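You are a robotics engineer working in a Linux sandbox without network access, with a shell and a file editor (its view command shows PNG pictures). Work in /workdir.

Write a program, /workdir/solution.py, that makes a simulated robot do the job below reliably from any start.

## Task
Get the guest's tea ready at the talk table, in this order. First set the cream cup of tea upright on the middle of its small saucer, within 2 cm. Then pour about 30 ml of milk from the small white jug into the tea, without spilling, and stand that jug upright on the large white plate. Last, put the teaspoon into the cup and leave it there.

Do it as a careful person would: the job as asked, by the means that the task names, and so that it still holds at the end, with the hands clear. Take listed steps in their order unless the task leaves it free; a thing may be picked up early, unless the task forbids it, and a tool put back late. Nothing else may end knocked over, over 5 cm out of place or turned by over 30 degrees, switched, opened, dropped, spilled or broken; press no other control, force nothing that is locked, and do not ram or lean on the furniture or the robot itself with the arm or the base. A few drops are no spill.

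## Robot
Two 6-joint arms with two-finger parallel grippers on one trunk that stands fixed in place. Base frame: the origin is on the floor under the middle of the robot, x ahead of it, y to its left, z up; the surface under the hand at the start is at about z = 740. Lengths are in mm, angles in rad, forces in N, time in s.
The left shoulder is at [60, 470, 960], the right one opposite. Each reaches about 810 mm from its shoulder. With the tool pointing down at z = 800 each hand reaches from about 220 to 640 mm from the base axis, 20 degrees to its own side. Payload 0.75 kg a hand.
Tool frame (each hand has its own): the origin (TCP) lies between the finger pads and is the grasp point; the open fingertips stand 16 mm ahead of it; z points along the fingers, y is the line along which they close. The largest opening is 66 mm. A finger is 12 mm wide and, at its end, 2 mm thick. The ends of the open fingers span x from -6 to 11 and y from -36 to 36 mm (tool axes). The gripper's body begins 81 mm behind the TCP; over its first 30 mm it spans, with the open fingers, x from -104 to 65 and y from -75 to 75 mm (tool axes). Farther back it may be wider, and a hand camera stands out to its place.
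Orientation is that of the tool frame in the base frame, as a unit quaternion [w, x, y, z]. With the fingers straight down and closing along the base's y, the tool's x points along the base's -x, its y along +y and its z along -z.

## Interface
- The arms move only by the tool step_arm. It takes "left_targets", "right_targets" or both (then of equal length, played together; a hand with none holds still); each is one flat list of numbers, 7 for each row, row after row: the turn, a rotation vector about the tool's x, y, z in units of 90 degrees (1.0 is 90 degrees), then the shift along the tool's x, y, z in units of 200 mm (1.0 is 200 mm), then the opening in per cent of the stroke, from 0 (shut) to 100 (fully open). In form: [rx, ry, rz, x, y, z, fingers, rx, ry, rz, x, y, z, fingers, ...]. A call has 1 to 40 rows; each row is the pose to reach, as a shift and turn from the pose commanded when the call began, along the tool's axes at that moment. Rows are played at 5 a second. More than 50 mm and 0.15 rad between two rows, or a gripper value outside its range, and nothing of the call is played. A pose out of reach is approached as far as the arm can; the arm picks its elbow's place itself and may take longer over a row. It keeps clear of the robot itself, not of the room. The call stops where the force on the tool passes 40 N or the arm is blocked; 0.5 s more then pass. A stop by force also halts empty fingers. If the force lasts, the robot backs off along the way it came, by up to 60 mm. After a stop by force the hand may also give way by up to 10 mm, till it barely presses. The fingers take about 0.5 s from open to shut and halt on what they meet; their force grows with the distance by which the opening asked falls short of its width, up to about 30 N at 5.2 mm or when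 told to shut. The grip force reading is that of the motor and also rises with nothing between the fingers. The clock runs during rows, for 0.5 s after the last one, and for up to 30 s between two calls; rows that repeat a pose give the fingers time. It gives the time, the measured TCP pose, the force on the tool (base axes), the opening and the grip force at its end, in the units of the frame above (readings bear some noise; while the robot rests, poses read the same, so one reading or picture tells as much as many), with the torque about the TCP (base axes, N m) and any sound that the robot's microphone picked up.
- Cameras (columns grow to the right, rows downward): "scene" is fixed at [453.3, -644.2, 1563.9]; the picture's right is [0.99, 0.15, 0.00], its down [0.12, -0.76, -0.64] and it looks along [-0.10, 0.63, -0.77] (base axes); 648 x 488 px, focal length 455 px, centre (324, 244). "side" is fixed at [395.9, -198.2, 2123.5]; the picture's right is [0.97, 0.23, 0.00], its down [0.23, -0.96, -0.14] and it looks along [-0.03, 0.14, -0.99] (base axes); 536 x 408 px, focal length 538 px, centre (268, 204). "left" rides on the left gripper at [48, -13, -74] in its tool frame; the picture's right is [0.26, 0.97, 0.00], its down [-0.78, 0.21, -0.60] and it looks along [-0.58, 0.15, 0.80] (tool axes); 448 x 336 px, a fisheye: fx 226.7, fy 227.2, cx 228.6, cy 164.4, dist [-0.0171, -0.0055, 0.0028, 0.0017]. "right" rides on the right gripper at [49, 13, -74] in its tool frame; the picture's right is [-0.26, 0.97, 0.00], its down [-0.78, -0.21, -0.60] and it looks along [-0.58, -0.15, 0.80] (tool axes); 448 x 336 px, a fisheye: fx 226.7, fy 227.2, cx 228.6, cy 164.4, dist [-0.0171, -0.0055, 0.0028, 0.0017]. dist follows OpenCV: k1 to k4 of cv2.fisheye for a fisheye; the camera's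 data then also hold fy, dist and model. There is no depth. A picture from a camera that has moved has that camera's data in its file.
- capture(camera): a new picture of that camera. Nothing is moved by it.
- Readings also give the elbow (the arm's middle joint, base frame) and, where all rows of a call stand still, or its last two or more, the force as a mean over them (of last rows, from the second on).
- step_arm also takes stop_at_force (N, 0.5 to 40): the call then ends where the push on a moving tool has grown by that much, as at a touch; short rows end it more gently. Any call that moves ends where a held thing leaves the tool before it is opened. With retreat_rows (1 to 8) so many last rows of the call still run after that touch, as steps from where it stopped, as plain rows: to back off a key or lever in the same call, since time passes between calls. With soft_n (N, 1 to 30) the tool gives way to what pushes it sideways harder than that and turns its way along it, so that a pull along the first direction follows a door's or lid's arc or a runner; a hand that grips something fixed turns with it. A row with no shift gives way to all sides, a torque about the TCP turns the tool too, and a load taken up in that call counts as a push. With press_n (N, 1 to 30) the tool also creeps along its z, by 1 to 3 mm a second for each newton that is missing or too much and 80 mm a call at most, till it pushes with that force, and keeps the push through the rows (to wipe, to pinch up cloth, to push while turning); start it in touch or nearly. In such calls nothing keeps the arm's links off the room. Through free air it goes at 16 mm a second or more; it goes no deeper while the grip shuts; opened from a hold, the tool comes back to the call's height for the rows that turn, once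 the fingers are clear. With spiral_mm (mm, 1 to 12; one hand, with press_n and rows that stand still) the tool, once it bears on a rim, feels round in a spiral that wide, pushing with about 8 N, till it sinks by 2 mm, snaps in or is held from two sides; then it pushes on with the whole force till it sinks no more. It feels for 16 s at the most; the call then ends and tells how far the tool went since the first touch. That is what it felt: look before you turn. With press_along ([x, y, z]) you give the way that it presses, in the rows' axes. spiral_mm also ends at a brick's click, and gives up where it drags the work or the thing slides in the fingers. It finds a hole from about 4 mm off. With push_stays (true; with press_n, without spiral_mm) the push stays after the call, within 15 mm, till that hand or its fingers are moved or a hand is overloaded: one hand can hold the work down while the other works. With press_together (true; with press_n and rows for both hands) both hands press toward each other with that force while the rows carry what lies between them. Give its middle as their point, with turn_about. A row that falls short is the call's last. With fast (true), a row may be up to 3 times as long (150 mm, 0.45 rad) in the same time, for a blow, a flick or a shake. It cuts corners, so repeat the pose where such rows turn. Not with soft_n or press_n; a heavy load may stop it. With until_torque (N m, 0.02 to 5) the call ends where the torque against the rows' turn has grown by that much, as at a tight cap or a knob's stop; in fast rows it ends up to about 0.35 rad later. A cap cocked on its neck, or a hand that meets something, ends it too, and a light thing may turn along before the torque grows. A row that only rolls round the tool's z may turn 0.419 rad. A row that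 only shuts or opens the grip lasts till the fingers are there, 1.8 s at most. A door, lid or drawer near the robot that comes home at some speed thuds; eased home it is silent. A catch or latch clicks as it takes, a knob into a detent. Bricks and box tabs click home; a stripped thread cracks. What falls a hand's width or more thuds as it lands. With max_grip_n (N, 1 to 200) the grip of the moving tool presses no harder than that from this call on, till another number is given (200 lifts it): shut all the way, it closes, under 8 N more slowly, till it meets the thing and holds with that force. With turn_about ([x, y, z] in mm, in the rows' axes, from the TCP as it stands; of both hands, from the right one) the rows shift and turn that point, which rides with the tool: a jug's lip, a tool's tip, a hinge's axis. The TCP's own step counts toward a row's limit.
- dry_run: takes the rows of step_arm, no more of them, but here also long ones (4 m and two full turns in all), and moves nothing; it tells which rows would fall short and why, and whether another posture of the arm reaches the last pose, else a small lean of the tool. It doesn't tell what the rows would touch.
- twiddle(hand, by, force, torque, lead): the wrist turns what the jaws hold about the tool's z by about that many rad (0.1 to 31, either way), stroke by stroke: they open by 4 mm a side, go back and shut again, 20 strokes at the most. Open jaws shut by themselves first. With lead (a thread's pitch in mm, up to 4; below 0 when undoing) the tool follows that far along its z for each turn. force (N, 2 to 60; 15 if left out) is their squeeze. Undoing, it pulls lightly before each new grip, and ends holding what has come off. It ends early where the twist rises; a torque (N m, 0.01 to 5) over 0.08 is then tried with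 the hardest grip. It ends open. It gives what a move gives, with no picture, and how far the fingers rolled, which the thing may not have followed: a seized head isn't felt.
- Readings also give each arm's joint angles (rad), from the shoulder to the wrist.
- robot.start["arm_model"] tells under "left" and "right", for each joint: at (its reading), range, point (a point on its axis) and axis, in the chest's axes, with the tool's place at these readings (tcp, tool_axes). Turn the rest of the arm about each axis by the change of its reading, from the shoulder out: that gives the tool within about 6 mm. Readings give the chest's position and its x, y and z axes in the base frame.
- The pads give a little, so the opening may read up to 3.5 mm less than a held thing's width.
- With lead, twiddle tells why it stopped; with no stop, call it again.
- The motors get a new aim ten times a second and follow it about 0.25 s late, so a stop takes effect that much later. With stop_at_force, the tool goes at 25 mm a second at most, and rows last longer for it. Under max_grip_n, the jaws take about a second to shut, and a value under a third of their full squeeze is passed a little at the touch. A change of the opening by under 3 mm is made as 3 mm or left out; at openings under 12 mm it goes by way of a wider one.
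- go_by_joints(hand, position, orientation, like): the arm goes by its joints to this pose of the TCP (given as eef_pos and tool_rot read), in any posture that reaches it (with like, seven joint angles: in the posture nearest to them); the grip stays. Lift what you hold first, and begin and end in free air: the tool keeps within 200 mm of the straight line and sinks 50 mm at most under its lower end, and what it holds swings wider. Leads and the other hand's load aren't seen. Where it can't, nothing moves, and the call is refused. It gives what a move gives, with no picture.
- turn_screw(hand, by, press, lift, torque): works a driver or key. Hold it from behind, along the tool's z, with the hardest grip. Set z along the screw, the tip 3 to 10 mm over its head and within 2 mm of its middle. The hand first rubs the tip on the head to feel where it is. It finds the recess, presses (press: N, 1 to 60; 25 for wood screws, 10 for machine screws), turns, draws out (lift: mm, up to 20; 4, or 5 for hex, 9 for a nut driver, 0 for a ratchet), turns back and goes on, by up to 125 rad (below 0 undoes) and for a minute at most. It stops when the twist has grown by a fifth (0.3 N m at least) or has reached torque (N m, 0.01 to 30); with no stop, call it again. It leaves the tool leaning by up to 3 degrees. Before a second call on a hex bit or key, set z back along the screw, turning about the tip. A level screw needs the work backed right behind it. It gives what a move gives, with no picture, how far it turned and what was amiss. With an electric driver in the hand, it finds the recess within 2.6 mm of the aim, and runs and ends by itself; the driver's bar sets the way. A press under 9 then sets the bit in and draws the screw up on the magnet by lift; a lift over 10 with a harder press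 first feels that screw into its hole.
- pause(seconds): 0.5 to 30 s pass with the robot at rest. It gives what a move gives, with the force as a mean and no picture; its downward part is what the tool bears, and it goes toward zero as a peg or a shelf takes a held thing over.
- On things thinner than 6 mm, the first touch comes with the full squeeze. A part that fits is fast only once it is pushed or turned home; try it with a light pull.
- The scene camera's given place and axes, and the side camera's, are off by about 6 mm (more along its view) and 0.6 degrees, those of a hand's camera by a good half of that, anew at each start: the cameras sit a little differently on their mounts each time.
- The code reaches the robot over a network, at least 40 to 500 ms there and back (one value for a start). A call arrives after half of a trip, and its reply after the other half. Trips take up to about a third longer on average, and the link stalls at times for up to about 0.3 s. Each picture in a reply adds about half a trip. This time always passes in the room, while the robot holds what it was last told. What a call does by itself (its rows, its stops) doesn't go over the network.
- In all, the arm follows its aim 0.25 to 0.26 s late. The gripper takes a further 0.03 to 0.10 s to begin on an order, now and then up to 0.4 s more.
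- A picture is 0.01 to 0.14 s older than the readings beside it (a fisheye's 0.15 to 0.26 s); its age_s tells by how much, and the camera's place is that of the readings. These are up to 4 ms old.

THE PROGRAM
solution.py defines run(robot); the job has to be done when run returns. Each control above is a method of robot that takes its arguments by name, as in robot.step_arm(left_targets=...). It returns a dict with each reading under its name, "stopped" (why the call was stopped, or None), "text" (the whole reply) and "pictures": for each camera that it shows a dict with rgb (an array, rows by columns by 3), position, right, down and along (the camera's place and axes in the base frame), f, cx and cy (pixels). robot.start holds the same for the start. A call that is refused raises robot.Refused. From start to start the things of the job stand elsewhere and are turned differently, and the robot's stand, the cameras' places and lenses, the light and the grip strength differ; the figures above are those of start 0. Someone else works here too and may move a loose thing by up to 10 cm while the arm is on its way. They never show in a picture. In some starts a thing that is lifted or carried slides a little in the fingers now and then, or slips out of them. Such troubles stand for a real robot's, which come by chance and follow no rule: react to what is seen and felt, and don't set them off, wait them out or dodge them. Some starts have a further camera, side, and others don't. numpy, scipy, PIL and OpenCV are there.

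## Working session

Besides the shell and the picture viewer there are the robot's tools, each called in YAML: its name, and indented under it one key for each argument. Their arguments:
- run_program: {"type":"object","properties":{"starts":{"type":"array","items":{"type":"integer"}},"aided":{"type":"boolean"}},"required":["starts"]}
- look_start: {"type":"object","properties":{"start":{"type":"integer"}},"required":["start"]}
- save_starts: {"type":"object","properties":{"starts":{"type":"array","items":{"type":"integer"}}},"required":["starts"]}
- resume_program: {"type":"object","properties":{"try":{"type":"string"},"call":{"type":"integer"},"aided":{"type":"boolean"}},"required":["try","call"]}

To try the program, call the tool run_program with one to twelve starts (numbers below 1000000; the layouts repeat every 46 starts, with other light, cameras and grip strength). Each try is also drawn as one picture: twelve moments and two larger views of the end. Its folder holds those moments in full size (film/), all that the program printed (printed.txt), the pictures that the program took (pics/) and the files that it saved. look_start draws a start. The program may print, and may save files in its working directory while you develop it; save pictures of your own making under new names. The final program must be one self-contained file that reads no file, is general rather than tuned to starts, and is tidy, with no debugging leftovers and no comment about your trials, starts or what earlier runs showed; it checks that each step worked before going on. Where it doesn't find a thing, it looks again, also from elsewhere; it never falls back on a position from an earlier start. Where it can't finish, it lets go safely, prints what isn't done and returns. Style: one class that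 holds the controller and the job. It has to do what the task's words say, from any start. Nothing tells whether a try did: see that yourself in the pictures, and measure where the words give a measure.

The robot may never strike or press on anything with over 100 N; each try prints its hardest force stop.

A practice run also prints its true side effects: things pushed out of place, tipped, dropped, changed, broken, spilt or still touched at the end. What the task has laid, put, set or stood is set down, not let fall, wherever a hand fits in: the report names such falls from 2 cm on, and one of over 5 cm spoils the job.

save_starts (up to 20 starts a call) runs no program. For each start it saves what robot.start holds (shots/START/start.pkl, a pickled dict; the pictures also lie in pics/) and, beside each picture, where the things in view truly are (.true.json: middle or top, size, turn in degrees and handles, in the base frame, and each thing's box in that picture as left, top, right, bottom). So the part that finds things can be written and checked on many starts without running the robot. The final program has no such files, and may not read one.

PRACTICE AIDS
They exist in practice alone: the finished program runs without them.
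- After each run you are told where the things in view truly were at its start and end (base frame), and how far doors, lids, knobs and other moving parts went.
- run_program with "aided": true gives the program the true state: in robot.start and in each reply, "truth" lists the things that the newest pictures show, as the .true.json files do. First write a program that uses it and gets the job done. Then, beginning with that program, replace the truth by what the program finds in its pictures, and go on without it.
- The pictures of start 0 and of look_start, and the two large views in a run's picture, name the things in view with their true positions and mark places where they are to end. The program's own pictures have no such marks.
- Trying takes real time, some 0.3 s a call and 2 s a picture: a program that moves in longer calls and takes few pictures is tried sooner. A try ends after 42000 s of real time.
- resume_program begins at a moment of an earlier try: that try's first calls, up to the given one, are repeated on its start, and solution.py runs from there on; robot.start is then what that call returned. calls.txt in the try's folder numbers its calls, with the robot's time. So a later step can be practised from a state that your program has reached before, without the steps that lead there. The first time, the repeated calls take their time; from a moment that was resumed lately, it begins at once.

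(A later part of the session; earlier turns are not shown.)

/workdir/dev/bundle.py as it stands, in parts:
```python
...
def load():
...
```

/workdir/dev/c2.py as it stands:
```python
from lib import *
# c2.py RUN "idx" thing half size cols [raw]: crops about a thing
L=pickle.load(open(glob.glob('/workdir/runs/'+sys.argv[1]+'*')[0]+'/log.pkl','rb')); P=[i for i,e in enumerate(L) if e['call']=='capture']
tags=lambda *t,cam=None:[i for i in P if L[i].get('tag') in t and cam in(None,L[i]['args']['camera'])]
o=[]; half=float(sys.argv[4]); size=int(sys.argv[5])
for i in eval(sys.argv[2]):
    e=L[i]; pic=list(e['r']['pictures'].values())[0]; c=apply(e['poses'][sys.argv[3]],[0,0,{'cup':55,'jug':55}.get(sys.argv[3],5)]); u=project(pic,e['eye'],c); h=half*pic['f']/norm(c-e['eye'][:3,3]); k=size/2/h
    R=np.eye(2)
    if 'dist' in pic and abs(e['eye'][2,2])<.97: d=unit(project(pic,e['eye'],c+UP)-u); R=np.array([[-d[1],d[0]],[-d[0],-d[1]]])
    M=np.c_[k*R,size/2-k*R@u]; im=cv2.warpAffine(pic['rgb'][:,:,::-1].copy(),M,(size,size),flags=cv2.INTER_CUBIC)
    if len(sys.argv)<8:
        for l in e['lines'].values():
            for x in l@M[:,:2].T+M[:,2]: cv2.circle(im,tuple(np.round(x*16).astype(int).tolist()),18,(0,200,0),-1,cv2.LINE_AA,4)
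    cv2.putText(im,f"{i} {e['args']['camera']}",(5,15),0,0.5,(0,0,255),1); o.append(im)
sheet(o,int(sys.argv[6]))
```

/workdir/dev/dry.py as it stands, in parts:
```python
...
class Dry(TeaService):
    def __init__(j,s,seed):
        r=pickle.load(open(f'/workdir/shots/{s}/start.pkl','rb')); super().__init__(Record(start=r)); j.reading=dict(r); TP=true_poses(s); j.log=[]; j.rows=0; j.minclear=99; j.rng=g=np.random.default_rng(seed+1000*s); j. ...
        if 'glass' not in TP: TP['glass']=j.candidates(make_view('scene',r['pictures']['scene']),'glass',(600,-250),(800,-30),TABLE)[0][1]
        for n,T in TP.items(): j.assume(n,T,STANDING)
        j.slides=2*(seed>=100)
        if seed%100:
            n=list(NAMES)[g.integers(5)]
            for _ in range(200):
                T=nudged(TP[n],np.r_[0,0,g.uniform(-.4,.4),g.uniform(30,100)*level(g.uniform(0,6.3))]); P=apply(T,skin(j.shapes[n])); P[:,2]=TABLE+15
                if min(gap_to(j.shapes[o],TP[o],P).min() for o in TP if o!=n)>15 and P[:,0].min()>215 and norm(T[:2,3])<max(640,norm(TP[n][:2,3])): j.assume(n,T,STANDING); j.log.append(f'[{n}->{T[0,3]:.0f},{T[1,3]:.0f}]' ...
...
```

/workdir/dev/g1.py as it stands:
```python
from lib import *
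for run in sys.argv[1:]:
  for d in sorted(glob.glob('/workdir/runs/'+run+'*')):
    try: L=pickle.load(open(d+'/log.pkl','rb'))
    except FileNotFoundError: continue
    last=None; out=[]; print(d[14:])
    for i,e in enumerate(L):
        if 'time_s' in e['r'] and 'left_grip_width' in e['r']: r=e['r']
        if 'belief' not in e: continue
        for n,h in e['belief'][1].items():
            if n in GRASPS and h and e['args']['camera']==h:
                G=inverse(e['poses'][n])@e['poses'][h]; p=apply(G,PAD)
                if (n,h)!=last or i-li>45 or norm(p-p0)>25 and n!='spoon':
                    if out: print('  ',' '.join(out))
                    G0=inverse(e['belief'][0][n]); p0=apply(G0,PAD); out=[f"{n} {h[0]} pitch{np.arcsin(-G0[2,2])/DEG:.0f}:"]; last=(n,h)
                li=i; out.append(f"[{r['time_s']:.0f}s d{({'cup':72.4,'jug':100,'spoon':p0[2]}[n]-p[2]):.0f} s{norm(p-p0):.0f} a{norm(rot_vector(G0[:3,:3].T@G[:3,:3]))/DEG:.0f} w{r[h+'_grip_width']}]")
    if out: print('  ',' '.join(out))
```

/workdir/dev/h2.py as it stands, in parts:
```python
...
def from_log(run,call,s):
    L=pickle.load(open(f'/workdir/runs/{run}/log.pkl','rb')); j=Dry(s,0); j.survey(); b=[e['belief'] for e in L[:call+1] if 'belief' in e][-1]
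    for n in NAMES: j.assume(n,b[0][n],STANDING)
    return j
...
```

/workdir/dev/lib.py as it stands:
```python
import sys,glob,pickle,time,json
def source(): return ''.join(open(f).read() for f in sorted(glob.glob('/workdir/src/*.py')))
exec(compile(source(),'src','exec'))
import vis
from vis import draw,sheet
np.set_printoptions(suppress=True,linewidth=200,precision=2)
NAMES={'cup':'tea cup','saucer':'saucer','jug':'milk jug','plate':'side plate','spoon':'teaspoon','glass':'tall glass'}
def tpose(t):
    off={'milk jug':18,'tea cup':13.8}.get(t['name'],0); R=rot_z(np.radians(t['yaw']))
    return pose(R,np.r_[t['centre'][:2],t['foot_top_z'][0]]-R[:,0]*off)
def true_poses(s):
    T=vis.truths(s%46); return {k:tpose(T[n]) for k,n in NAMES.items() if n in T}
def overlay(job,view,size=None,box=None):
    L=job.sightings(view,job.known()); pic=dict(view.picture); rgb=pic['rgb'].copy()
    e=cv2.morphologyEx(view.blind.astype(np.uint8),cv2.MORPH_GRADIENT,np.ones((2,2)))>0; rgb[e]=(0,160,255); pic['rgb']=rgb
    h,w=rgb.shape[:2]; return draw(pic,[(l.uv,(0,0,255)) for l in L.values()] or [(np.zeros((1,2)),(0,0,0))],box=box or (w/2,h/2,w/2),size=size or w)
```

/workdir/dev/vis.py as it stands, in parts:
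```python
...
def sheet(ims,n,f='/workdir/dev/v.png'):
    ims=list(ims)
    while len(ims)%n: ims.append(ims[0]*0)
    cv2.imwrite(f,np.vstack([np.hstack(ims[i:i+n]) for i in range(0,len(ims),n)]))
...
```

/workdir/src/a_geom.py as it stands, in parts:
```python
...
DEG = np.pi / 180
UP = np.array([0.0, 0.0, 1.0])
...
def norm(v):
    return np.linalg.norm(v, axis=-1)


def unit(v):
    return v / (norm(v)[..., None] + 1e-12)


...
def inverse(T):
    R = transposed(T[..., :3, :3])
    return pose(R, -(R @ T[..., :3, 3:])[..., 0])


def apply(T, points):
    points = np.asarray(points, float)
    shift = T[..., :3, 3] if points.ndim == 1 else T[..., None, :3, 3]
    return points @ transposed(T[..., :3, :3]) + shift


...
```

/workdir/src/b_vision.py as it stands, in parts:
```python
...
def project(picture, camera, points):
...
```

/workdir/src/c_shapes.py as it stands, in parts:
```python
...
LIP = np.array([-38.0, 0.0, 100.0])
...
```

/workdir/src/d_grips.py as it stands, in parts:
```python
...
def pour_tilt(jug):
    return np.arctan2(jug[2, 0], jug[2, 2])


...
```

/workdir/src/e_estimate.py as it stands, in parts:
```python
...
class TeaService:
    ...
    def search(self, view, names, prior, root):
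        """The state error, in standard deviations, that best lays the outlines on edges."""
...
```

run_program:
  starts: [7,1,9,16,20,34]
  aided: true

```text
start 7: the program ran to its end; ended at 1191 s after 511 calls; force stops 0; side effects: none; picture: runs/021_start7/film.png
truly, at the start (base frame, mm): tea cup middle [491.0, 135.0, 777.0], turned -90.0 degrees; saucer middle [611.0, -60.0, 751.0], turned 114.0 degrees; milk jug middle [602.0, -242.0, 790.0], turned 172.0 degrees; side plate middle [387.0, -261.0, 750.0], turned 103.0 degrees; teaspoon middle [336.0, -24.0, 747.0], turned -86.0 degrees; dove colour leaf middle [536.0, 338.0, 742.0], turned to 0.0 degrees (shut 0.0, open 360.0); mist colour leaf middle [550.0, 328.0, 742.0], turned to 0.0 degrees (shut 0.0, open 360.0); paper colour leaf middle [524.0, 351.0, 743.0], turned to 0.0 degrees (shut 0.0, open 360.0); salt colour leaf middle [407.0, 414.0, 747.0], turned to 0.0 degrees (shut 0.0, open 360.0); mixed whites fan deck cover middle [407.0, 415.0, 747.0], turned to 0.0 degrees (shut 0.0, open 360.0); snow colour leaf middle [407.0, 414.0, 746.0], turned to 0.0 degrees (shut 0.0, open 360.0); chalk colour leaf middle [407.0, 414.0, 744.0], turned to 0.0 degrees (shut 0.0, open 360.0); salt colour leaf middle [566.0, 323.0, 742.0], turned to 0.0 degrees (shut 0.0, open 360.0); almond colour leaf middle [407.0, 414.0, 743.0], turned to 0.0 degrees (shut 0.0, open 360.0); cool whites fan deck cover middle [517.0, 368.0, 743.0], turned to 0.0 degrees (shut 0.0, open 360.0); oat milk colour leaf middle [407.0, 414.0, 742.0], turned to 0.0 degrees (shut 0.0, open 360.0)
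truly, at the end (base frame, mm): tea cup middle [615.0, -68.0, 782.0], turned -80.0 degrees; saucer middle [611.0, -60.0, 751.0], turned 114.0 degrees; milk jug middle [371.0, -259.0, 796.0], turned 180.0 degrees; side plate middle [387.0, -261.0, 750.0], turned 103.0 degrees; teaspoon middle [629.0, -29.0, 807.0], turned -119.0 degrees; flyer middle [373.0, -563.0, 760.0], its own corners [[322.0, -457.0, 760.0], [319.0, -667.0, 760.0], [424.0, -669.0, 760.0], [427.0, -459.0, 760.0]], 100% lying open; flyer middle [385.0, -566.0, 760.0], its own corners [[330.0, -462.0, 760.0], [335.0, -672.0, 760.0], [440.0, -670.0, 760.0], [435.0, -460.0, 760.0]], 100% lying open; banded flyer bundle middle [367.0, -562.0, 750.0], turned -90.0 degrees; oat milk colour leaf middle [372.0, 526.0, 741.0], turned to -0.0 degrees (shut 0.0, open 360.0); linen colour leaf middle [379.0, 543.0, 742.0], turned to -0.0 degrees (shut 0.0, open 360.0); ivory colour leaf middle [370.0, 507.0, 741.0], turned to -0.0 degrees (shut 0.0, open 360.0); butter colour leaf middle [392.0, 558.0, 742.0], turned to -0.0 degrees (shut 0.0, open 360.0); paint pot lid middle [513.0, -757.0, 969.0], turned -110.0 degrees; almond colour leaf middle [411.0, 569.0, 742.0], turned to -0.0 degrees (shut 0.0, open 360.0); paint pot lid middle [561.0, -681.0, 969.0], turned -96.0 degrees; paint pot middle [513.0, -757.0, 937.0], turned -110.0 degrees
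truly, parts that move: dove colour leaf turns from 0 (shut) to 360 (open) degrees: 0 at the start, 0 to 0 on the way, 0 at the end; mist colour leaf turns from 0 (shut) to 360 (open) degrees: 0 at the start, 0 to 0 on the way, 0 at the end; paper colour leaf turns from 0 (shut) to 360 (open) degrees: 0 at the start, 0 to 0 on the way, 0 at the end; salt colour leaf turns from 0 (shut) to 360 (open) degrees: 0 at the start, 0 to 0 on the way, 0 at the end; mixed whites fan deck cover turns from 0 (shut) to 360 (open) degrees: 0 at the start, 0 to 0 on the way, 0 at the end; snow colour leaf turns from 0 (shut) to 360 (open) degrees: 0 at the start, 0 to 0 on the way, 0 at the end; chalk colour leaf turns from 0 (shut) to 360 (open) degrees: 0 at the start, 0 to 0 on the way, 0 at the end; salt colour leaf turns from 0 (shut) to 360 (open) degrees: 0 at the start, 0 to 0 on the way, 0 at the end
HITCH 67 the right arm stopped: stopped in row 10 (right hand): the held thing left the tool; the commanded pose is now the measured one
HITCH 339 the right arm stopped: stopped in row 8 (right hand): the held thing left the tool; the commanded pose is now the measured one
HITCH 366 the right arm stopped: stopped in row 9 (right hand): the held thing left the tool; the commanded pose is now the measured one
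HITCH 451 the right arm stopped: stopped in row 7 (right hand): the held thing left the tool; the commanded pose is now the measured one
poured 27.8 real 3025s cpu 276s

start 1: the program ran to its end; ended at 572 s after 231 calls; force stops 0; side effects: none; picture: runs/021_start1/film.png
truly, at the start (base frame, mm): tea cup middle [519.0, 210.0, 777.0], turned -90.0 degrees; saucer middle [512.0, 31.0, 751.0], turned 15.0 degrees; milk jug middle [586.0, -135.0, 790.0], turned 115.0 degrees; side plate middle [344.0, -250.0, 750.0], turned 22.0 degrees; teaspoon middle [347.0, -37.0, 747.0], turned 81.0 degrees
truly, at the end (base frame, mm): tea cup middle [522.0, 20.0, 782.0], turned -43.0 degrees; saucer middle [512.0, 31.0, 751.0], turned 15.0 degrees; milk jug middle [327.0, -244.0, 796.0], turned 164.0 degrees; side plate middle [344.0, -250.0, 750.0], turned 22.0 degrees; teaspoon middle [534.0, 44.0, 805.0], turned -149.0 degrees; paint pot lid middle [463.0, -707.0, 969.0], turned -110.0 degrees; paint pot middle [463.0, -707.0, 937.0], turned -110.0 degrees; paint pot lid middle [511.0, -631.0, 969.0], turned -96.0 degrees; flyer middle [323.0, -513.0, 760.0], its own corners [[272.0, -407.0, 760.0], [269.0, -617.0, 760.0], [374.0, -619.0, 760.0], [377.0, -409.0, 760.0]], 100% lying open; flyer middle [335.0, -516.0, 760.0], its own corners [[280.0, -412.0, 760.0], [285.0, -622.0, 760.0], [390.0, -620.0, 760.0], [385.0, -410.0, 760.0]], 100% lying open; paint pot middle [511.0, -631.0, 937.0], turned -96.0 degrees; banded flyer bundle middle [317.0, -512.0, 750.0], turned -90.0 degrees; paint pot lid middle [486.0, -672.0, 889.0], turned -109.0 degrees; paint pot lid middle [440.0, -743.0, 889.0], turned -98.0 degrees; ivory colour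 leaf middle [320.0, 557.0, 741.0], turned to -0.0 degrees (shut 0.0, open 360.0); oat milk colour leaf middle [322.0, 576.0, 741.0], turned to -0.0 degrees (shut 0.0, open 360.0)
truly, parts that move: ivory colour leaf turns from 0 (shut) to 360 (open) degrees: -0 at the start, -0 to -0 on the way, -0 at the end; oat milk colour leaf turns from 0 (shut) to 360 (open) degrees: -0 at the start, -0 to -0 on the way, -0 at the end; linen colour leaf turns from 0 (shut) to 360 (open) degrees: -0 at the start, -0 to -0 on the way, -0 at the end; butter colour leaf turns from 0 (shut) to 360 (open) degrees: -0 at the start, -0 to -0 on the way, -0 at the end; almond colour leaf turns from 0 (shut) to 360 (open) degrees: -0 at the start, -0 to -0 on the way, -0 at the end; mixed whites fan deck cover turns from 0 (shut) to 360 (open) degrees: 0 at the start, 0 to 0 on the way, 0 at the end; salt colour leaf turns from 0 (shut) to 360 (open) degrees: 0 at the start, 0 to 0 on the way, 0 at the end; snow colour leaf turns from 0 (shut) to 360 (open) degrees: 0 at the start, 0 to 0 on the way, 0 at the end
poured 32.3 real 1661s cpu 106s

start 9: the program ran to its end; ended at 766 s after 293 calls; force stops 0; side effects: none; picture: runs/021_start9/film.png
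truly, at the start (base frame, mm): tea cup middle [467.0, 170.0, 777.0], turned -90.0 degrees; saucer middle [517.0, 20.0, 751.0], turned -100.0 degrees; milk jug middle [510.0, -158.0, 790.0], turned -154.0 degrees; side plate middle [293.0, -260.0, 750.0], turned 101.0 degrees; teaspoon middle [248.0, 20.0, 747.0], turned -45.0 degrees; tall glass middle [646.0, -86.0, 815.0], turned -90.0 degrees; dove colour leaf middle [436.0, 388.0, 742.0], turned to 0.0 degrees (shut 0.0, open 360.0); mist colour leaf middle [450.0, 378.0, 742.0], turned to 0.0 degrees (shut 0.0, open 360.0); paper colour leaf middle [424.0, 401.0, 743.0], turned to 0.0 degrees (shut 0.0, open 360.0); salt colour leaf middle [466.0, 373.0, 742.0], turned to 0.0 degrees (shut 0.0, open 360.0); cool whites fan deck cover middle [417.0, 418.0, 743.0], turned to 0.0 degrees (shut 0.0, open 360.0); cloud colour leaf middle [483.0, 372.0, 741.0], turned to 0.0 degrees (shut 0.0, open 360.0); cool whites fan deck middle [417.0, 418.0, 743.0], turned -165.0 degrees
truly, at the end (base frame, mm): tea cup middle [523.0, 4.0, 782.0], turned -73.0 degrees; saucer middle [517.0, 20.0, 751.0], turned -100.0 degrees; milk jug middle [302.0, -273.0, 796.0], turned -63.0 degrees; side plate middle [293.0, -260.0, 750.0], turned 101.0 degrees; teaspoon middle [529.0, -11.0, 806.0], turned 108.0 degrees; paint pot lid middle [413.0, -707.0, 969.0], turned -110.0 degrees; paint pot lid middle [461.0, -631.0, 969.0], turned -96.0 degrees; paint pot middle [413.0, -707.0, 937.0], turned -110.0 degrees; paint pot middle [461.0, -631.0, 937.0], turned -96.0 degrees; paint pot lid middle [436.0, -672.0, 889.0], turned -109.0 degrees; paint pot lid middle [479.0, -601.0, 889.0], turned -92.0 degrees; paint pot lid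 middle [390.0, -743.0, 889.0], turned -98.0 degrees; flyer middle [273.0, -513.0, 760.0], its own corners [[222.0, -407.0, 760.0], [219.0, -617.0, 760.0], [324.0, -619.0, 760.0], [327.0, -409.0, 760.0]], 100% lying open; flyer middle [285.0, -516.0, 760.0], its own corners [[230.0, -412.0, 760.0], [235.0, -622.0, 760.0], [340.0, -620.0, 760.0], [335.0, -410.0, 760.0]], 100% lying open; paint pot middle [436.0, -672.0, 858.0], turned -109.0 degrees; banded flyer bundle middle [267.0, -512.0, 750.0], turned -89.0 degrees
truly, parts that move: dove colour leaf turns from 0 (shut) to 360 (open) degrees: 0 at the start, 0 to 0 on the way, 0 at the end; mist colour leaf turns from 0 (shut) to 360 (open) degrees: 0 at the start, 0 to 0 on the way, 0 at the end; paper colour leaf turns from 0 (shut) to 360 (open) degrees: 0 at the start, 0 to 0 on the way, 0 at the end; salt colour leaf turns from 0 (shut) to 360 (open) degrees: 0 at the start, 0 to 0 on the way, 0 at the end; cool whites fan deck cover turns from 0 (shut) to 360 (open) degrees: 0 at the start, 0 to 0 on the way, 0 at the end; cloud colour leaf turns from 0 (shut) to 360 (open) degrees: 0 at the start, 0 to 0 on the way, 0 at the end; ivory colour leaf turns from 0 (shut) to 360 (open) degrees: -0 at the start, -0 to -0 on the way, -0 at the end; oat milk colour leaf turns from 0 (shut) to 360 (open) degrees: -0 at the start, -0 to -0 on the way, -0 at the end
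poured 30.1 real 2436s cpu 127s

start 16: the program ran to its end; ended at 709 s after 261 calls; force stops 0; side effects: spilled 4 ml or g; something was spilt; picture: runs/021_start16/film.png
truly, at the start (base frame, mm): tea cup middle [423.0, 106.0, 777.0], turned -90.0 degrees; saucer middle [451.0, -73.0, 751.0], turned 31.0 degrees; milk jug middle [595.0, -113.0, 790.0], turned 91.0 degrees; side plate middle [367.0, -323.0, 750.0], turned 115.0 degrees; teaspoon middle [301.0, 39.0, 747.0], turned -114.0 degrees; dove colour leaf middle [486.0, 288.0, 742.0], turned to 0.0 degrees (shut 0.0, open 360.0); paper colour leaf middle [474.0, 301.0, 743.0], turned to 0.0 degrees (shut 0.0, open 360.0); mist colour leaf middle [500.0, 278.0, 742.0], turned to 0.0 degrees (shut 0.0, open 360.0); mixed whites fan deck cover middle [357.0, 365.0, 747.0], turned to 0.0 degrees (shut 0.0, open 360.0); cool whites fan deck cover middle [467.0, 318.0, 743.0], turned to 0.0 degrees (shut 0.0, open 360.0); salt colour leaf middle [357.0, 365.0, 747.0], turned to 0.0 degrees (shut 0.0, open 360.0); snow colour leaf middle [357.0, 365.0, 746.0], turned to 0.0 degrees (shut 0.0, open 360.0); chalk colour leaf middle [357.0, 365.0, 744.0], turned to 0.0 degrees (shut 0.0, open 360.0); salt colour leaf middle [516.0, 273.0, 742.0], turned to 0.0 degrees (shut 0.0, open 360.0); cool whites fan deck middle [467.0, 318.0, 743.0], turned -165.0 degrees; almond colour leaf middle [357.0, 365.0, 743.0], turned to 0.0 degrees (shut 0.0, open 360.0)
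truly, at the end (base frame, mm): tea cup middle [455.0, -87.0, 782.0], turned -76.0 degrees; saucer middle [451.0, -73.0, 751.0], turned 31.0 degrees; milk jug middle [379.0, -333.0, 796.0], turned -30.0 degrees; side plate middle [367.0, -323.0, 750.0], turned 115.0 degrees; teaspoon middle [479.0, -83.0, 806.0], turned 165.0 degrees; flyer middle [323.0, -613.0, 760.0], its own corners [[272.0, -507.0, 760.0], [269.0, -717.0, 760.0], [374.0, -719.0, 760.0], [377.0, -509.0, 760.0]], 100% lying open; flyer middle [335.0, -616.0, 760.0], its own corners [[280.0, -512.0, 760.0], [285.0, -722.0, 760.0], [390.0, -720.0, 760.0], [385.0, -510.0, 760.0]], 100% lying open; banded flyer bundle middle [317.0, -612.0, 750.0], turned -89.0 degrees; butter colour leaf middle [342.0, 508.0, 742.0], turned to -0.0 degrees (shut 0.0, open 360.0); linen colour leaf middle [329.0, 493.0, 742.0], turned to -0.0 degrees (shut 0.0, open 360.0); almond colour leaf middle [361.0, 519.0, 742.0], turned to -0.0 degrees (shut 0.0, open 360.0); oat milk colour leaf middle [322.0, 476.0, 741.0], turned to -0.0 degrees (shut 0.0, open 360.0); ivory colour leaf middle [320.0, 457.0, 741.0], turned to -0.0 degrees (shut 0.0, open 360.0); shell colour leaf middle [383.0, 523.0, 742.0], turned to -0.0 degrees (shut 0.0, open 360.0); paint pot lid middle [511.0, -731.0, 969.0], turned -96.0 degrees; pearl colour leaf middle [406.0, 518.0, 743.0], turned to 0.0 degrees (shut 0.0, open 360.0)
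truly, parts that move: dove colour leaf turns from 0 (shut) to 360 (open) degrees: 0 at the start, 0 to 0 on the way, 0 at the end; paper colour leaf turns from 0 (shut) to 360 (open) degrees: 0 at the start, 0 to 0 on the way, 0 at the end; mist colour leaf turns from 0 (shut) to 360 (open) degrees: 0 at the start, 0 to 0 on the way, 0 at the end; mixed whites fan deck cover turns from 0 (shut) to 360 (open) degrees: 0 at the start, 0 to 0 on the way, 0 at the end; cool whites fan deck cover turns from 0 (shut) to 360 (open) degrees: 0 at the start, 0 to 0 on the way, 0 at the end; salt colour leaf turns from 0 (shut) to 360 (open) degrees: 0 at the start, 0 to 0 on the way, 0 at the end; snow colour leaf turns from 0 (shut) to 360 (open) degrees: 0 at the start, 0 to 0 on the way, -0 at the end; chalk colour leaf turns from 0 (shut) to 360 (open) degrees: 0 at the start, 0 to 0 on the way, 0 at the end
poured 29.2 real 2686s cpu 118s

start 20: the program ran to its end; ended at 543 s after 207 calls; force stops 0; side effects: none; picture: runs/021_start20/film.png
truly, at the start (base frame, mm): tea cup middle [403.0, 179.0, 777.0], turned -90.0 degrees; saucer middle [504.0, 19.0, 751.0], turned 76.0 degrees; milk jug middle [538.0, -143.0, 790.0], turned 76.0 degrees; side plate middle [319.0, -212.0, 750.0], turned 85.0 degrees; teaspoon middle [296.0, 33.0, 747.0], turned 84.0 degrees; mist colour leaf middle [450.0, 378.0, 742.0], turned to 0.0 degrees (shut 0.0, open 360.0); dove colour leaf middle [436.0, 388.0, 742.0], turned to 0.0 degrees (shut 0.0, open 360.0); salt colour leaf middle [466.0, 373.0, 742.0], turned to 0.0 degrees (shut 0.0, open 360.0); paper colour leaf middle [424.0, 401.0, 743.0], turned to 0.0 degrees (shut 0.0, open 360.0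); cloud colour leaf middle [483.0, 372.0, 741.0], turned to 0.0 degrees (shut 0.0, open 360.0); cool whites fan deck cover middle [417.0, 418.0, 743.0], turned to 0.0 degrees (shut 0.0, open 360.0); cool whites fan deck middle [417.0, 418.0, 743.0], turned -165.0 degrees; frost colour leaf middle [500.0, 377.0, 741.0], turned to -0.0 degrees (shut 0.0, open 360.0); tall glass middle [646.0, -86.0, 815.0], turned -90.0 degrees; snow colour leaf middle [515.0, 385.0, 741.0], turned to -0.0 degrees (shut 0.0, open 360.0); mixed whites fan deck cover middle [307.0, 465.0, 747.0], turned to 0.0 degrees (shut 0.0, open 360.0)
truly, at the end (base frame, mm): tea cup middle [491.0, 14.0, 782.0], turned -166.0 degrees; saucer middle [504.0, 19.0, 751.0], turned 76.0 degrees; milk jug middle [334.0, -195.0, 796.0], turned 44.0 degrees; side plate middle [319.0, -212.0, 750.0], turned 85.0 degrees; teaspoon middle [515.0, -17.0, 811.0], turned 104.0 degrees; paint pot lid middle [413.0, -707.0, 969.0], turned -110.0 degrees; paint pot lid middle [461.0, -631.0, 969.0], turned -96.0 degrees; paint pot middle [413.0, -707.0, 937.0], turned -110.0 degrees; paint pot middle [461.0, -631.0, 937.0], turned -96.0 degrees; paint pot lid middle [436.0, -672.0, 889.0], turned -109.0 degrees; paint pot lid middle [390.0, -743.0, 889.0], turned -98.0 degrees; paint pot lid middle [479.0, -601.0, 889.0], turned -92.0 degrees; flyer middle [273.0, -513.0, 760.0], its own corners [[222.0, -407.0, 760.0], [219.0, -617.0, 760.0], [324.0, -619.0, 760.0], [327.0, -409.0, 760.0]], 100% lying open; flyer middle [285.0, -516.0, 760.0], its own corners [[230.0, -412.0, 760.0], [235.0, -622.0, 760.0], [340.0, -620.0, 760.0], [335.0, -410.0, 760.0]], 100% lying open; paint pot middle [436.0, -672.0, 858.0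], turned -109.0 degrees; banded flyer bundle middle [267.0, -512.0, 750.0], turned -89.0 degrees
truly, parts that move: mist colour leaf turns from 0 (shut) to 360 (open) degrees: 0 at the start, 0 to 0 on the way, 0 at the end; dove colour leaf turns from 0 (shut) to 360 (open) degrees: 0 at the start, 0 to 0 on the way, 0 at the end; salt colour leaf turns from 0 (shut) to 360 (open) degrees: 0 at the start, 0 to 0 on the way, 0 at the end; paper colour leaf turns from 0 (shut) to 360 (open) degrees: 0 at the start, 0 to 0 on the way, 0 at the end; cloud colour leaf turns from 0 (shut) to 360 (open) degrees: 0 at the start, 0 to 0 on the way, 0 at the end; cool whites fan deck cover turns from 0 (shut) to 360 (open) degrees: 0 at the start, 0 to 0 on the way, 0 at the end; frost colour leaf turns from 0 (shut) to 360 (open) degrees: -0 at the start, -0 to -0 on the way, -0 at the end; snow colour leaf turns from 0 (shut) to 360 (open) degrees: -0 at the start, -0 to -0 on the way, 0 at the end
poured 28.6 real 2086s cpu 89s

start 34: the program ran to its end; ended at 925 s after 352 calls; force stops 0; side effects: none; picture: runs/021_start34/film.png
truly, at the start (base frame, mm): tea cup middle [395.0, 121.0, 777.0], turned -90.0 degrees; saucer middle [538.0, 24.0, 751.0], turned -72.0 degrees; milk jug middle [581.0, -299.0, 790.0], turned 63.0 degrees; side plate middle [376.0, -270.0, 750.0], turned 1.0 degrees; teaspoon middle [282.0, 99.0, 747.0], turned -90.0 degrees
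truly, at the end (base frame, mm): tea cup middle [546.0, 10.0, 782.0], turned -59.0 degrees; saucer middle [538.0, 24.0, 751.0], turned -72.0 degrees; milk jug middle [359.0, -261.0, 796.0], turned 178.0 degrees; side plate middle [376.0, -270.0, 750.0], turned 1.0 degrees; teaspoon middle [566.0, 17.0, 805.0], turned 169.0 degrees; flyer middle [323.0, -563.0, 760.0], its own corners [[272.0, -457.0, 760.0], [269.0, -667.0, 760.0], [374.0, -669.0, 760.0], [377.0, -459.0, 760.0]], 100% lying open; flyer middle [335.0, -566.0, 760.0], its own corners [[280.0, -462.0, 760.0], [285.0, -672.0, 760.0], [390.0, -670.0, 760.0], [385.0, -460.0, 760.0]], 100% lying open; banded flyer bundle middle [317.0, -562.0, 750.0], turned -89.0 degrees; paint pot lid middle [511.0, -681.0, 969.0], turned -96.0 degrees; paint pot lid middle [463.0, -757.0, 969.0], turned -110.0 degrees; linen colour leaf middle [329.0, 543.0, 742.0], turned to -0.0 degrees (shut 0.0, open 360.0); oat milk colour leaf middle [322.0, 526.0, 741.0], turned to -0.0 degrees (shut 0.0, open 360.0); paint pot middle [511.0, -681.0, 937.0], turned -96.0 degrees; butter colour leaf middle [342.0, 558.0, 742.0], turned to -0.0 degrees (shut 0.0, open 360.0); ivory colour leaf middle [320.0, 507.0, 741.0], turned to -0.0 degrees (shut 0.0, open 360.0); paint pot middle [463.0, -757.0, 937.0], turned -110.0 degrees
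truly, parts that move: linen colour leaf turns from 0 (shut) to 360 (open) degrees: -0 at the start, -0 to -0 on the way, -0 at the end; oat milk colour leaf turns from 0 (shut) to 360 (open) degrees: -0 at the start, -0 to -0 on the way, -0 at the end; ivory colour leaf turns from 0 (shut) to 360 (open) degrees: -0 at the start, -0 to -0 on the way, -0 at the end; butter colour leaf turns from 0 (shut) to 360 (open) degrees: -0 at the start, -0 to -0 on the way, -0 at the end; almond colour leaf turns from 0 (shut) to 360 (open) degrees: -0 at the start, -0 to -0 on the way, -0 at the end; shell colour leaf turns from 0 (shut) to 360 (open) degrees: -0 at the start, -0 to -0 on the way, -0 at the end; pearl colour leaf turns from 0 (shut) to 360 (open) degrees: 0 at the start, 0 to 0 on the way, 0 at the end; mixed whites fan deck cover turns from 0 (shut) to 360 (open) degrees: 0 at the start, 0 to 0 on the way, 0 at the end
HITCH 294 the spoon is not where it was seen
poured 30.0 real 2667s cpu 159s
```

```bash
cd /workdir; export OMP_NUM_THREADS=1
cat > dev/sum.py <<'E'
import sys,glob,re
for run in sys.argv[1:]:
  for d in sorted(glob.glob('/workdir/runs/'+run+'*')):
    o=[]
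    for l in open(d+'/trace.txt'):
        w=l.split()
        if w[1]=='PICK': o.append(f'{w[0]}:{w[2]}-{w[3][0]}{w[6][5:]}')
        elif w[1]=='TEA': o.append(f'{float(w[3][2:]):.0f}')
        elif w[1]=='DOSE': o.append('@'+w[2])
        elif w[1] in('HITCH',): o.append('!'+w[0]+' '+('slipout' if 'left the tool' in l else ' '.join(w[2:9])))
        elif w[1] in('FORGET','VANTAGE','SOUND','REACH','ASIDE'): o.append(w[0]+w[1][:4].lower())
        elif w[1]=='FOUND' and int(w[0])>6: m=re.search(r'\] (cup|jug|saucer|plate|spoon|glass) ',l); o.append(f'{w[0]}found-{m and m[1]}')
    print(d[14:],' '.join(o))
E
python dev/sum.py 021; grep TEA runs/021_start16/trace.txt | cut -c1-80; python dev/g1.py 021 | sed 's/\[[0-9]*s /[/g' | cut -c1-330
```

```text
021_start1 7:cup-l60 52:jug-r55 0 -1 -1 -1 -2 -1 24 32 181:spoon-r90
021_start16 4:cup-l50 24found-spoon 50:jug-r60 0 -1 -0 -0 12 22 29 182found-spoon 212:spoon-l80
021_start20 4:cup-l60 51:jug-r60 0 -1 0 1 5 22 29 166:spoon-l90
021_start34 4:cup-l50 54:jug-r55 111:jug-l60 0 2 1 1 13 24 26 30 233:jug-r70 279:spoon-l80 291found-spoon !293 the spoon is not where it was 299:spoon-l80
021_start7 4:cup-l80 49:cup-r50 !66 slipout 74:cup-r45 127:jug-r60 177:jug-r50 0 -1 -0 -0 1 8 21 28 313:spoon-r90 !338 slipout 345:spoon-r90 !365 slipout 372:spoon-r80 426:spoon-r90 !450 slipout 460:spoon-r90
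021_start9 4:cup-l60 51:jug-r70 90:jug-l60 0 2 2 3 4 20 30 198:jug-r70 247:spoon-l70
121 TEA 44.40 ml0.0 tilt33.4 far247 el26 t335.9
129 TEA 44.24 ml-0.8 tilt33.5 far245 el25 t361.8
137 TEA 44.36 ml-0.2 tilt38.4 far245 el25 t390.3
145 TEA 44.39 ml-0.1 tilt43.6 far244 el25 t417.2
153 TEA 46.96 ml12.1 tilt48.4 far244 el24 t441.3
160 TEA 49.17 ml22.4 tilt51.2 far244 el24 t460.8
167 TEA 50.61 ml29.2 tilt52.0 far244 el24 t479.0
021_start1
   cup l pitch59: [d18 s4 a2 w4.7] [d19 s3 a3 w4.7] [d19 s3 a4 w4.7] [d20 s3 a4 w4.7] [d19 s3 a4 w4.7]
   jug r pitch55: [d19 s2 a3 w6.2] [d19 s1 a3 w6.2] [d19 s2 a3 w6.2] [d20 s2 a3 w6.2] [d20 s2 a3 w6.0] [d20 s2 a3 w6.0] [d20 s2 a3 w6.0] [d20 s2 a3 w6.0] [d20 s2 a3 w6.0] [d21 s3 a3 w6.0] [d21 s3 a3 w6.0] [d21 s3 a3 w6.0] [d21 s3 a3 w6.0] [d20 s3 a4 w6.0] [d19 s2 a3 w6.0] [d19 s2 a3 w6.0] [d19 s2 a3 w6.0]
   spoon r pitch90: [d-0 s1 a1 w6.5] [d-0 s1 a0 w6.5] [d-0 s1 a1 w6.5] [d-0 s1 a1 w6.5] [d-0 s1 a1 w6.5] [d-0 s0 a4 w6.5]
021_start16
   cup l pitch50: [d12 s4 a1 w6.8] [d14 s2 a8 w6.8] [d14 s2 a8 w6.8] [d15 s1 a9 w6.8] [d16 s1 a9 w6.5]
   jug r pitch60: [d21 s1 a9 w5.7] [d21 s1 a8 w5.7] [d21 s1 a9 w5.7] [d21 s1 a9 w5.7] [d22 s2 a9 w5.7] [d22 s2 a9 w5.7] [d21 s1 a7 w5.7] [d21 s1 a8 w5.7] [d20 s1 a9 w5.7] [d22 s2 a9 w5.7] [d22 s2 a9 w5.6] [d21 s1 a8 w5.6] [d21 s1 a8 w5.6] [d21 s1 a8 w5.6] [d21 s1 a8 w5.6] [d21 s1 a8 w5.6] [d21 s1 a8 w5.6] [d21 s1 a9 w5.6] [d21 s
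   spoon l pitch79: [d-2 s2 a7 w6.8] [d-2 s2 a9 w6.8] [d-2 s2 a3 w6.8] [d-1 s2 a2 w6.8] [d-2 s2 a2 w6.8]
021_start20
   cup l pitch59: [d21 s3 a4 w5.3] [d21 s3 a6 w5.3] [d21 s3 a5 w5.3] [d21 s3 a6 w5.3] [d21 s3 a6 w5.3] [d21 s3 a6 w5.3]
   jug r pitch60: [d20 s2 a2 w5.6] [d20 s2 a2 w5.6] [d21 s2 a2 w5.6] [d21 s2 a2 w5.6] [d21 s2 a2 w5.6] [d21 s3 a3 w5.6] [d21 s3 a3 w5.6] [d21 s3 a3 w5.6] [d21 s3 a3 w5.6] [d21 s3 a3 w5.6] [d21 s2 a2 w5.6] [d21 s2 a2 w5.6] [d21 s2 a2 w5.6] [d21 s2 a2 w5.6] [d20 s1 a3 w5.6] [d20 s1 a3 w5.6]
   spoon l pitch90: [d3 s3 a4 w6.6] [d3 s3 a4 w6.6] [d5 s5 a7 w6.6] [d5 s5 a7 w6.6]
021_start34
   cup l pitch50: [d17 s2 a11 w6.1] [d16 s2 a11 w6.1] [d16 s2 a11 w6.1] [d17 s2 a11 w6.1] [d16 s2 a11 w6.1] [d17 s2 a11 w6.1]
   jug r pitch55: [d17 s1 a5 w5.8] [d18 s1 a6 w5.8] [d18 s1 a6 w5.4] [d17 s1 a7 w5.4] [d18 s1 a7 w5.4] [d17 s1 a9 w5.1] [d17 s1 a8 w5.1] [d17 s1 a9 w5.1] [d17 s1 a9 w5.1]
   jug l pitch60: [d20 s1 a6 w5.4] [d20 s1 a5 w5.4] [d20 s1 a6 w5.4] [d20 s1 a5 w5.4] [d16 s3 a6 w4.8] [d16 s3 a6 w4.8] [d13 s7 a6 w4.4] [d13 s7 a7 w4.4] [d13 s7 a8 w4.4] [d13 s7 a8 w4.4] [d13 s7 a8 w4.4] [d13 s7 a9 w4.4] [d13 s7 a8 w4.4] [d13 s7 a8 w4.4] [d13 s7 a8 w4.4] [d12 s8 a8 w4.4]
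   jug r pitch70: [d17 s6 a3 w5.4] [d18 s5 a2 w5.4] [d18 s5 a2 w5.4] [d18 s5 a3 w5.4] [d19 s4 a4 w5.4]
   spoon l pitch80: [d8 s8 a5 w6.8] [d8 s8 a5 w6.8] [d12 s13 a7 w6.8] [d12 s12 a7 w6.8] [d8 s8 a9 w6.8]
021_start7
   cup l pitch81: [d24 s1 a3 w3.1] [d25 s1 a3 w3.1] [d25 s1 a3 w3.1] [d25 s1 a4 w3.1] [d24 s1 a3 w3.1]
   cup r pitch45: [d13 s4 a5 w6.8] [d13 s4 a5 w6.8] [d13 s4 a5 w6.8] [d13 s4 a6 w6.8] [d13 s4 a6 w6.8] [d14 s4 a5 w6.6] [d14 s4 a5 w6.6]
   jug r pitch60: [d21 s1 a2 w5.5] [d21 s1 a2 w5.4] [d21 s1 a3 w5.4] [d20 s1 a8 w5.0] [d20 s1 a8 w5.0] [d20 s1 a8 w5.0]
   jug r pitch50: [d16 s1 a1 w6.3] [d16 s2 a3 w6.3] [d16 s2 a3 w6.3] [d17 s2 a2 w6.1] [d17 s2 a2 w6.1] [d17 s2 a3 w6.1] [d17 s2 a3 w6.1] [d17 s2 a3 w6.1] [d17 s2 a3 w6.1] [d16 s3 a5 w6.1] [d16 s2 a5 w6.0] [d15 s2 a7 w5.2] [d15 s2 a7 w5.2] [d15 s3 a12 w4.3] [d15 s3 a12 w4.3] [d15 s3 a12 w4.3] [d16 s3 a12 w4.3]
   spoon r pitch90: [d0 s1 a1 w6.8]
   spoon r pitch80: [d-0 s1 a1 w6.6] [d2 s3 a4 w6.6] [d-8 s13 a20 w6.6] [d-10 s13 a18 w6.6] [d-12 s14 a12 w6.6] [d-15 s15 a17 w6.6] [d-17 s17 a20 w6.6]
   spoon r pitch89: [d1 s2 a2 w6.6] [d2 s2 a2 w6.6] [d2 s2 a1 w6.6] [d2 s3 a1 w6.6] [d3 s4 a2 w6.6]
021_start9
   cup l pitch60: [d19 s2 a1 w4.6] [d20 s2 a2 w4.6] [d20 s2 a2 w4.6] [d20 s2 a3 w4.6] [d20 s2 a3 w4.6]
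   jug r pitch70: [d23 s2 a2 w4.5] [d23 s2 a2 w4.5] [d24 s2 a3 w4.5] [d24 s2 a3 w4.5]
   jug l pitch59: [d19 s1 a6 w5.3] [d19 s1 a6 w5.3] [d19 s1 a7 w5.3] [d19 s1 a6 w5.3] [d20 s1 a6 w5.3] [d20 s1 a6 w5.3] [d20 s1 a6 w5.2] [d20 s2 a6 w5.2] [d20 s2 a6 w5.2] [d20 s4 a6 w5.2] [d22 s4 a6 w5.2] [d22 s4 a7 w5.2] [d22 s4 a7 w5.2] [d22 s4 a7 w5.2]
   jug r pitch70: [d22 s2 a2 w4.5] [d22 s2 a3 w4.5] [d23 s2 a2 w4.5] [d23 s3 a3 w4.5] [d23 s2 a2 w4.5] [d23 s2 a2 w4.7] [d23 s2 a3 w5.0]
   spoon l pitch70: [d0 s1 a1 w6.3] [d5 s5 a3 w6.3] [d7 s8 a10 w6.3] [d7 s8 a10 w6.3] [d14 s15 a10 w6.3] [d14 s15 a10 w6.3]
```

View /workdir/runs/021_start16/film.png

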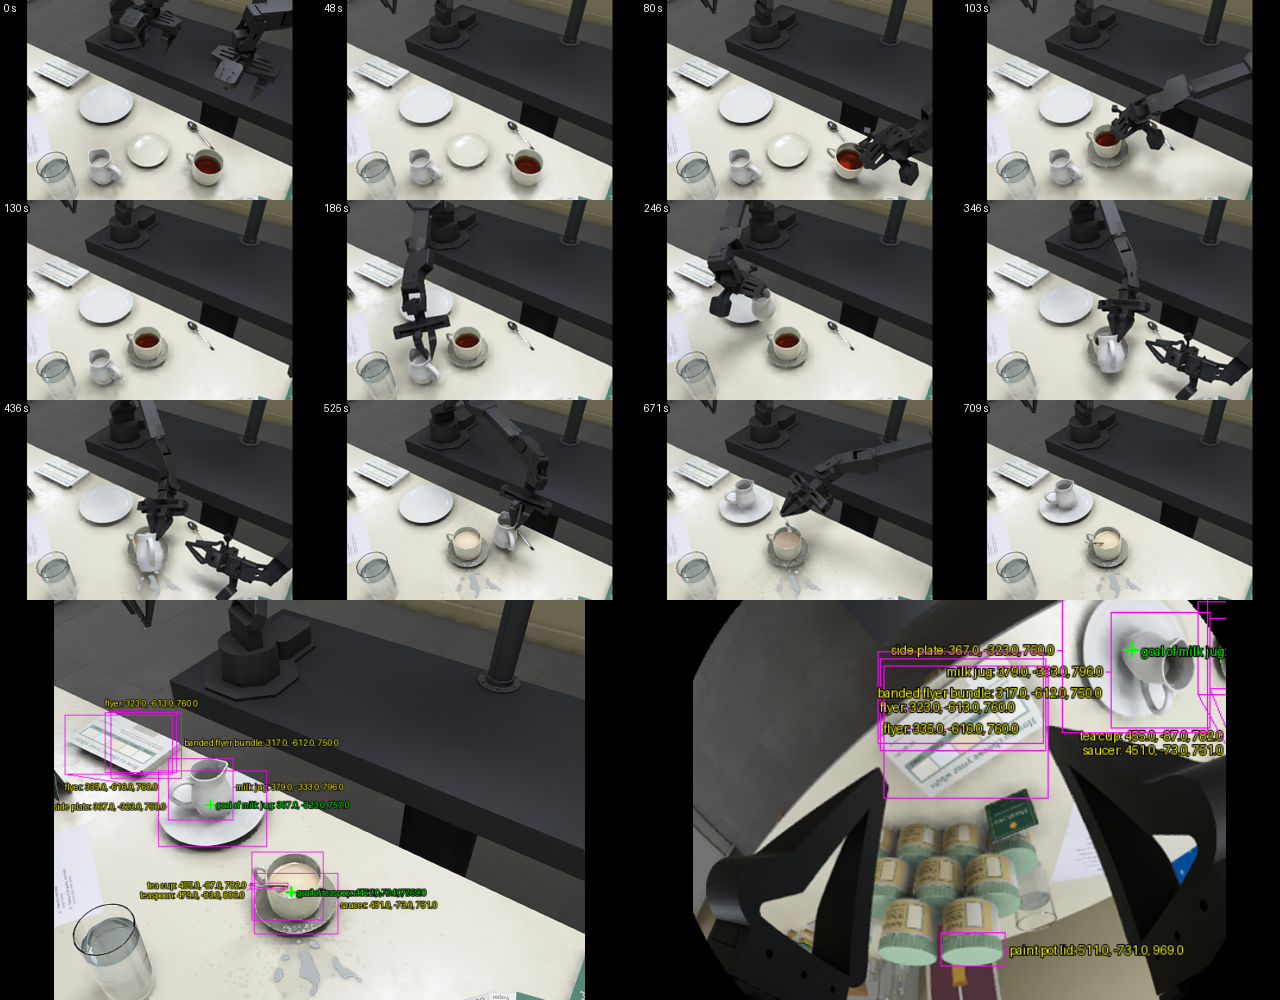

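```bash
cd /workdir; export OMP_NUM_THREADS=1; python dev/c2.py 021_start16 "[137,145,153,160,167,tags('confirm',cam='scene')[-6]]" cup 125 430 3 raw; sed -n 136,168p runs/021_start16/calls.txt | tr '\n' ';'
```

```text
136 390.3 s pause;137 390.6 s capture;138 397.0 s step_arm;139 403.1 s step_arm;140 405.9 s pause;141 412.4 s step_arm;142 413.6 s pause;143 413.8 s capture;144 417.2 s pause;145 417.4 s capture;146 422.8 s step_arm;147 428.0 s step_arm;148 430.7 s pause;149 436.4 s step_arm;150 437.6 s pause;151 437.8 s capture;152 441.3 s pause;153 441.6 s capture;154 448.4 s step_arm;155 451.1 s pause;156 456.0 s step_arm;157 457.2 s pause;158 457.4 s capture;159 460.8 s pause;160 461.0 s capture;161 466.6 s step_arm;162 469.3 s pause;163 474.2 s step_arm;164 475.4 s pause;165 475.6 s capture;166 479.0 s pause;167 479.2 s capture;168 484.8 s step_arm;
```

View /workdir/dev/v.png

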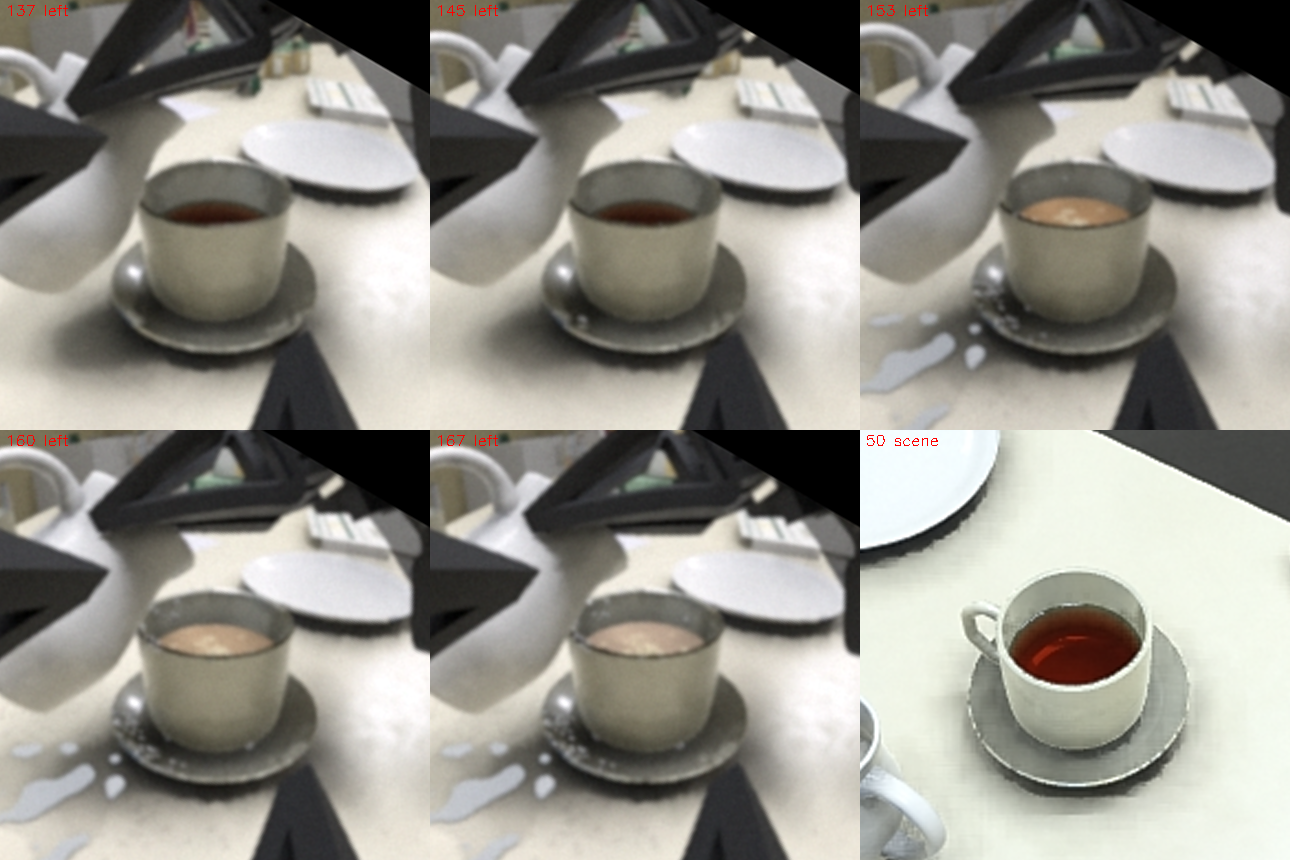

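```bash
cd /workdir/dev; export OMP_NUM_THREADS=1; cat > h4.py <<'E'
from lib import *
# last gauge picture of each run
o=[]
for run in sys.argv[1:]:
  for d in sorted(glob.glob('/workdir/runs/'+run+'*')):
    L=pickle.load(open(d+'/log.pkl','rb')); I=[i for i,e in enumerate(L) if 'tea_eye' in e]
    if not I: continue
    e=L[I[-1]]; pic=list(e['r']['pictures'].values())[0]; c=apply(e['poses']['cup'],[0,0,35]); size=400; u=project(pic,e['eye'],c); h=135*pic['f']/norm(c-e['eye'][:3,3]); k=size/2/h
    dd=unit(project(pic,e['eye'],c+UP)-u); R=np.array([[-dd[1],dd[0]],[-dd[0],-dd[1]]]); M=np.c_[k*R,size/2-k*R@u]; im=cv2.warpAffine(pic['rgb'][:,:,::-1].copy(),M,(size,size),flags=cv2.INTER_CUBIC)
    cv2.putText(im,d[14:],(5,15),0,0.5,(0,0,255),1); o.append(im)
    out=[]
    for i in I[1:]:
        J=inverse(L[i]['poses']['cup'])@L[i]['poses']['jug']; J[:3,3]; lip=apply(J,LIP); x=unit(J[:3,0]*[1,1,0]); out.append(f"{pour_tilt(J)/DEG:.0f}:{lip@x:.0f},{lip@np.cross(UP,x):.0f},{lip[2]-72.4:.0f},r{np.arcsin(J[2,1])/DEG:.0f}")
    print(d[14:],' '.join(out[-5:]))
sheet(o,4 if len(o)>6 else 3)
E
python h4.py 021 019_start4 014_start12
```

```text
021_start1 44:16,11,42,r-1 48:15,10,39,r-0 52:13,12,32,r-0 56:13,11,29,r-0 58:15,12,29,r-0
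021_start16 38:18,-1,44,r0 44:15,-1,41,r0 48:14,-1,36,r0 51:15,-1,35,r-0 52:14,-0,34,r0
021_start20 40:16,7,46,r-1 43:14,6,41,r-0 48:14,5,41,r-1 52:13,5,35,r-1 53:13,5,34,r-0
021_start34 39:16,-7,44,r-2 48:15,-4,41,r-0 51:12,-6,36,r-1 51:13,-6,36,r0 52:13,-6,34,r-0
021_start7 44:16,12,42,r-0 48:14,13,38,r-0 53:12,12,33,r0 56:11,16,28,r0 58:12,10,30,r-0
021_start9 38:15,-5,48,r-0 43:14,-4,45,r-0 47:13,-3,43,r0 51:12,-6,40,r-0 53:13,-7,38,r1
019_start4 53:12,8,32,r0 57:12,9,26,r0 61:12,10,22,r0 63:12,9,21,r1 34:21,8,51,r-1
014_start12 49:13,-1,35,r-0 52:11,-1,31,r-0 56:12,0,28,r-0 58:11,-0,24,r0 35:18,1,44,r1
```

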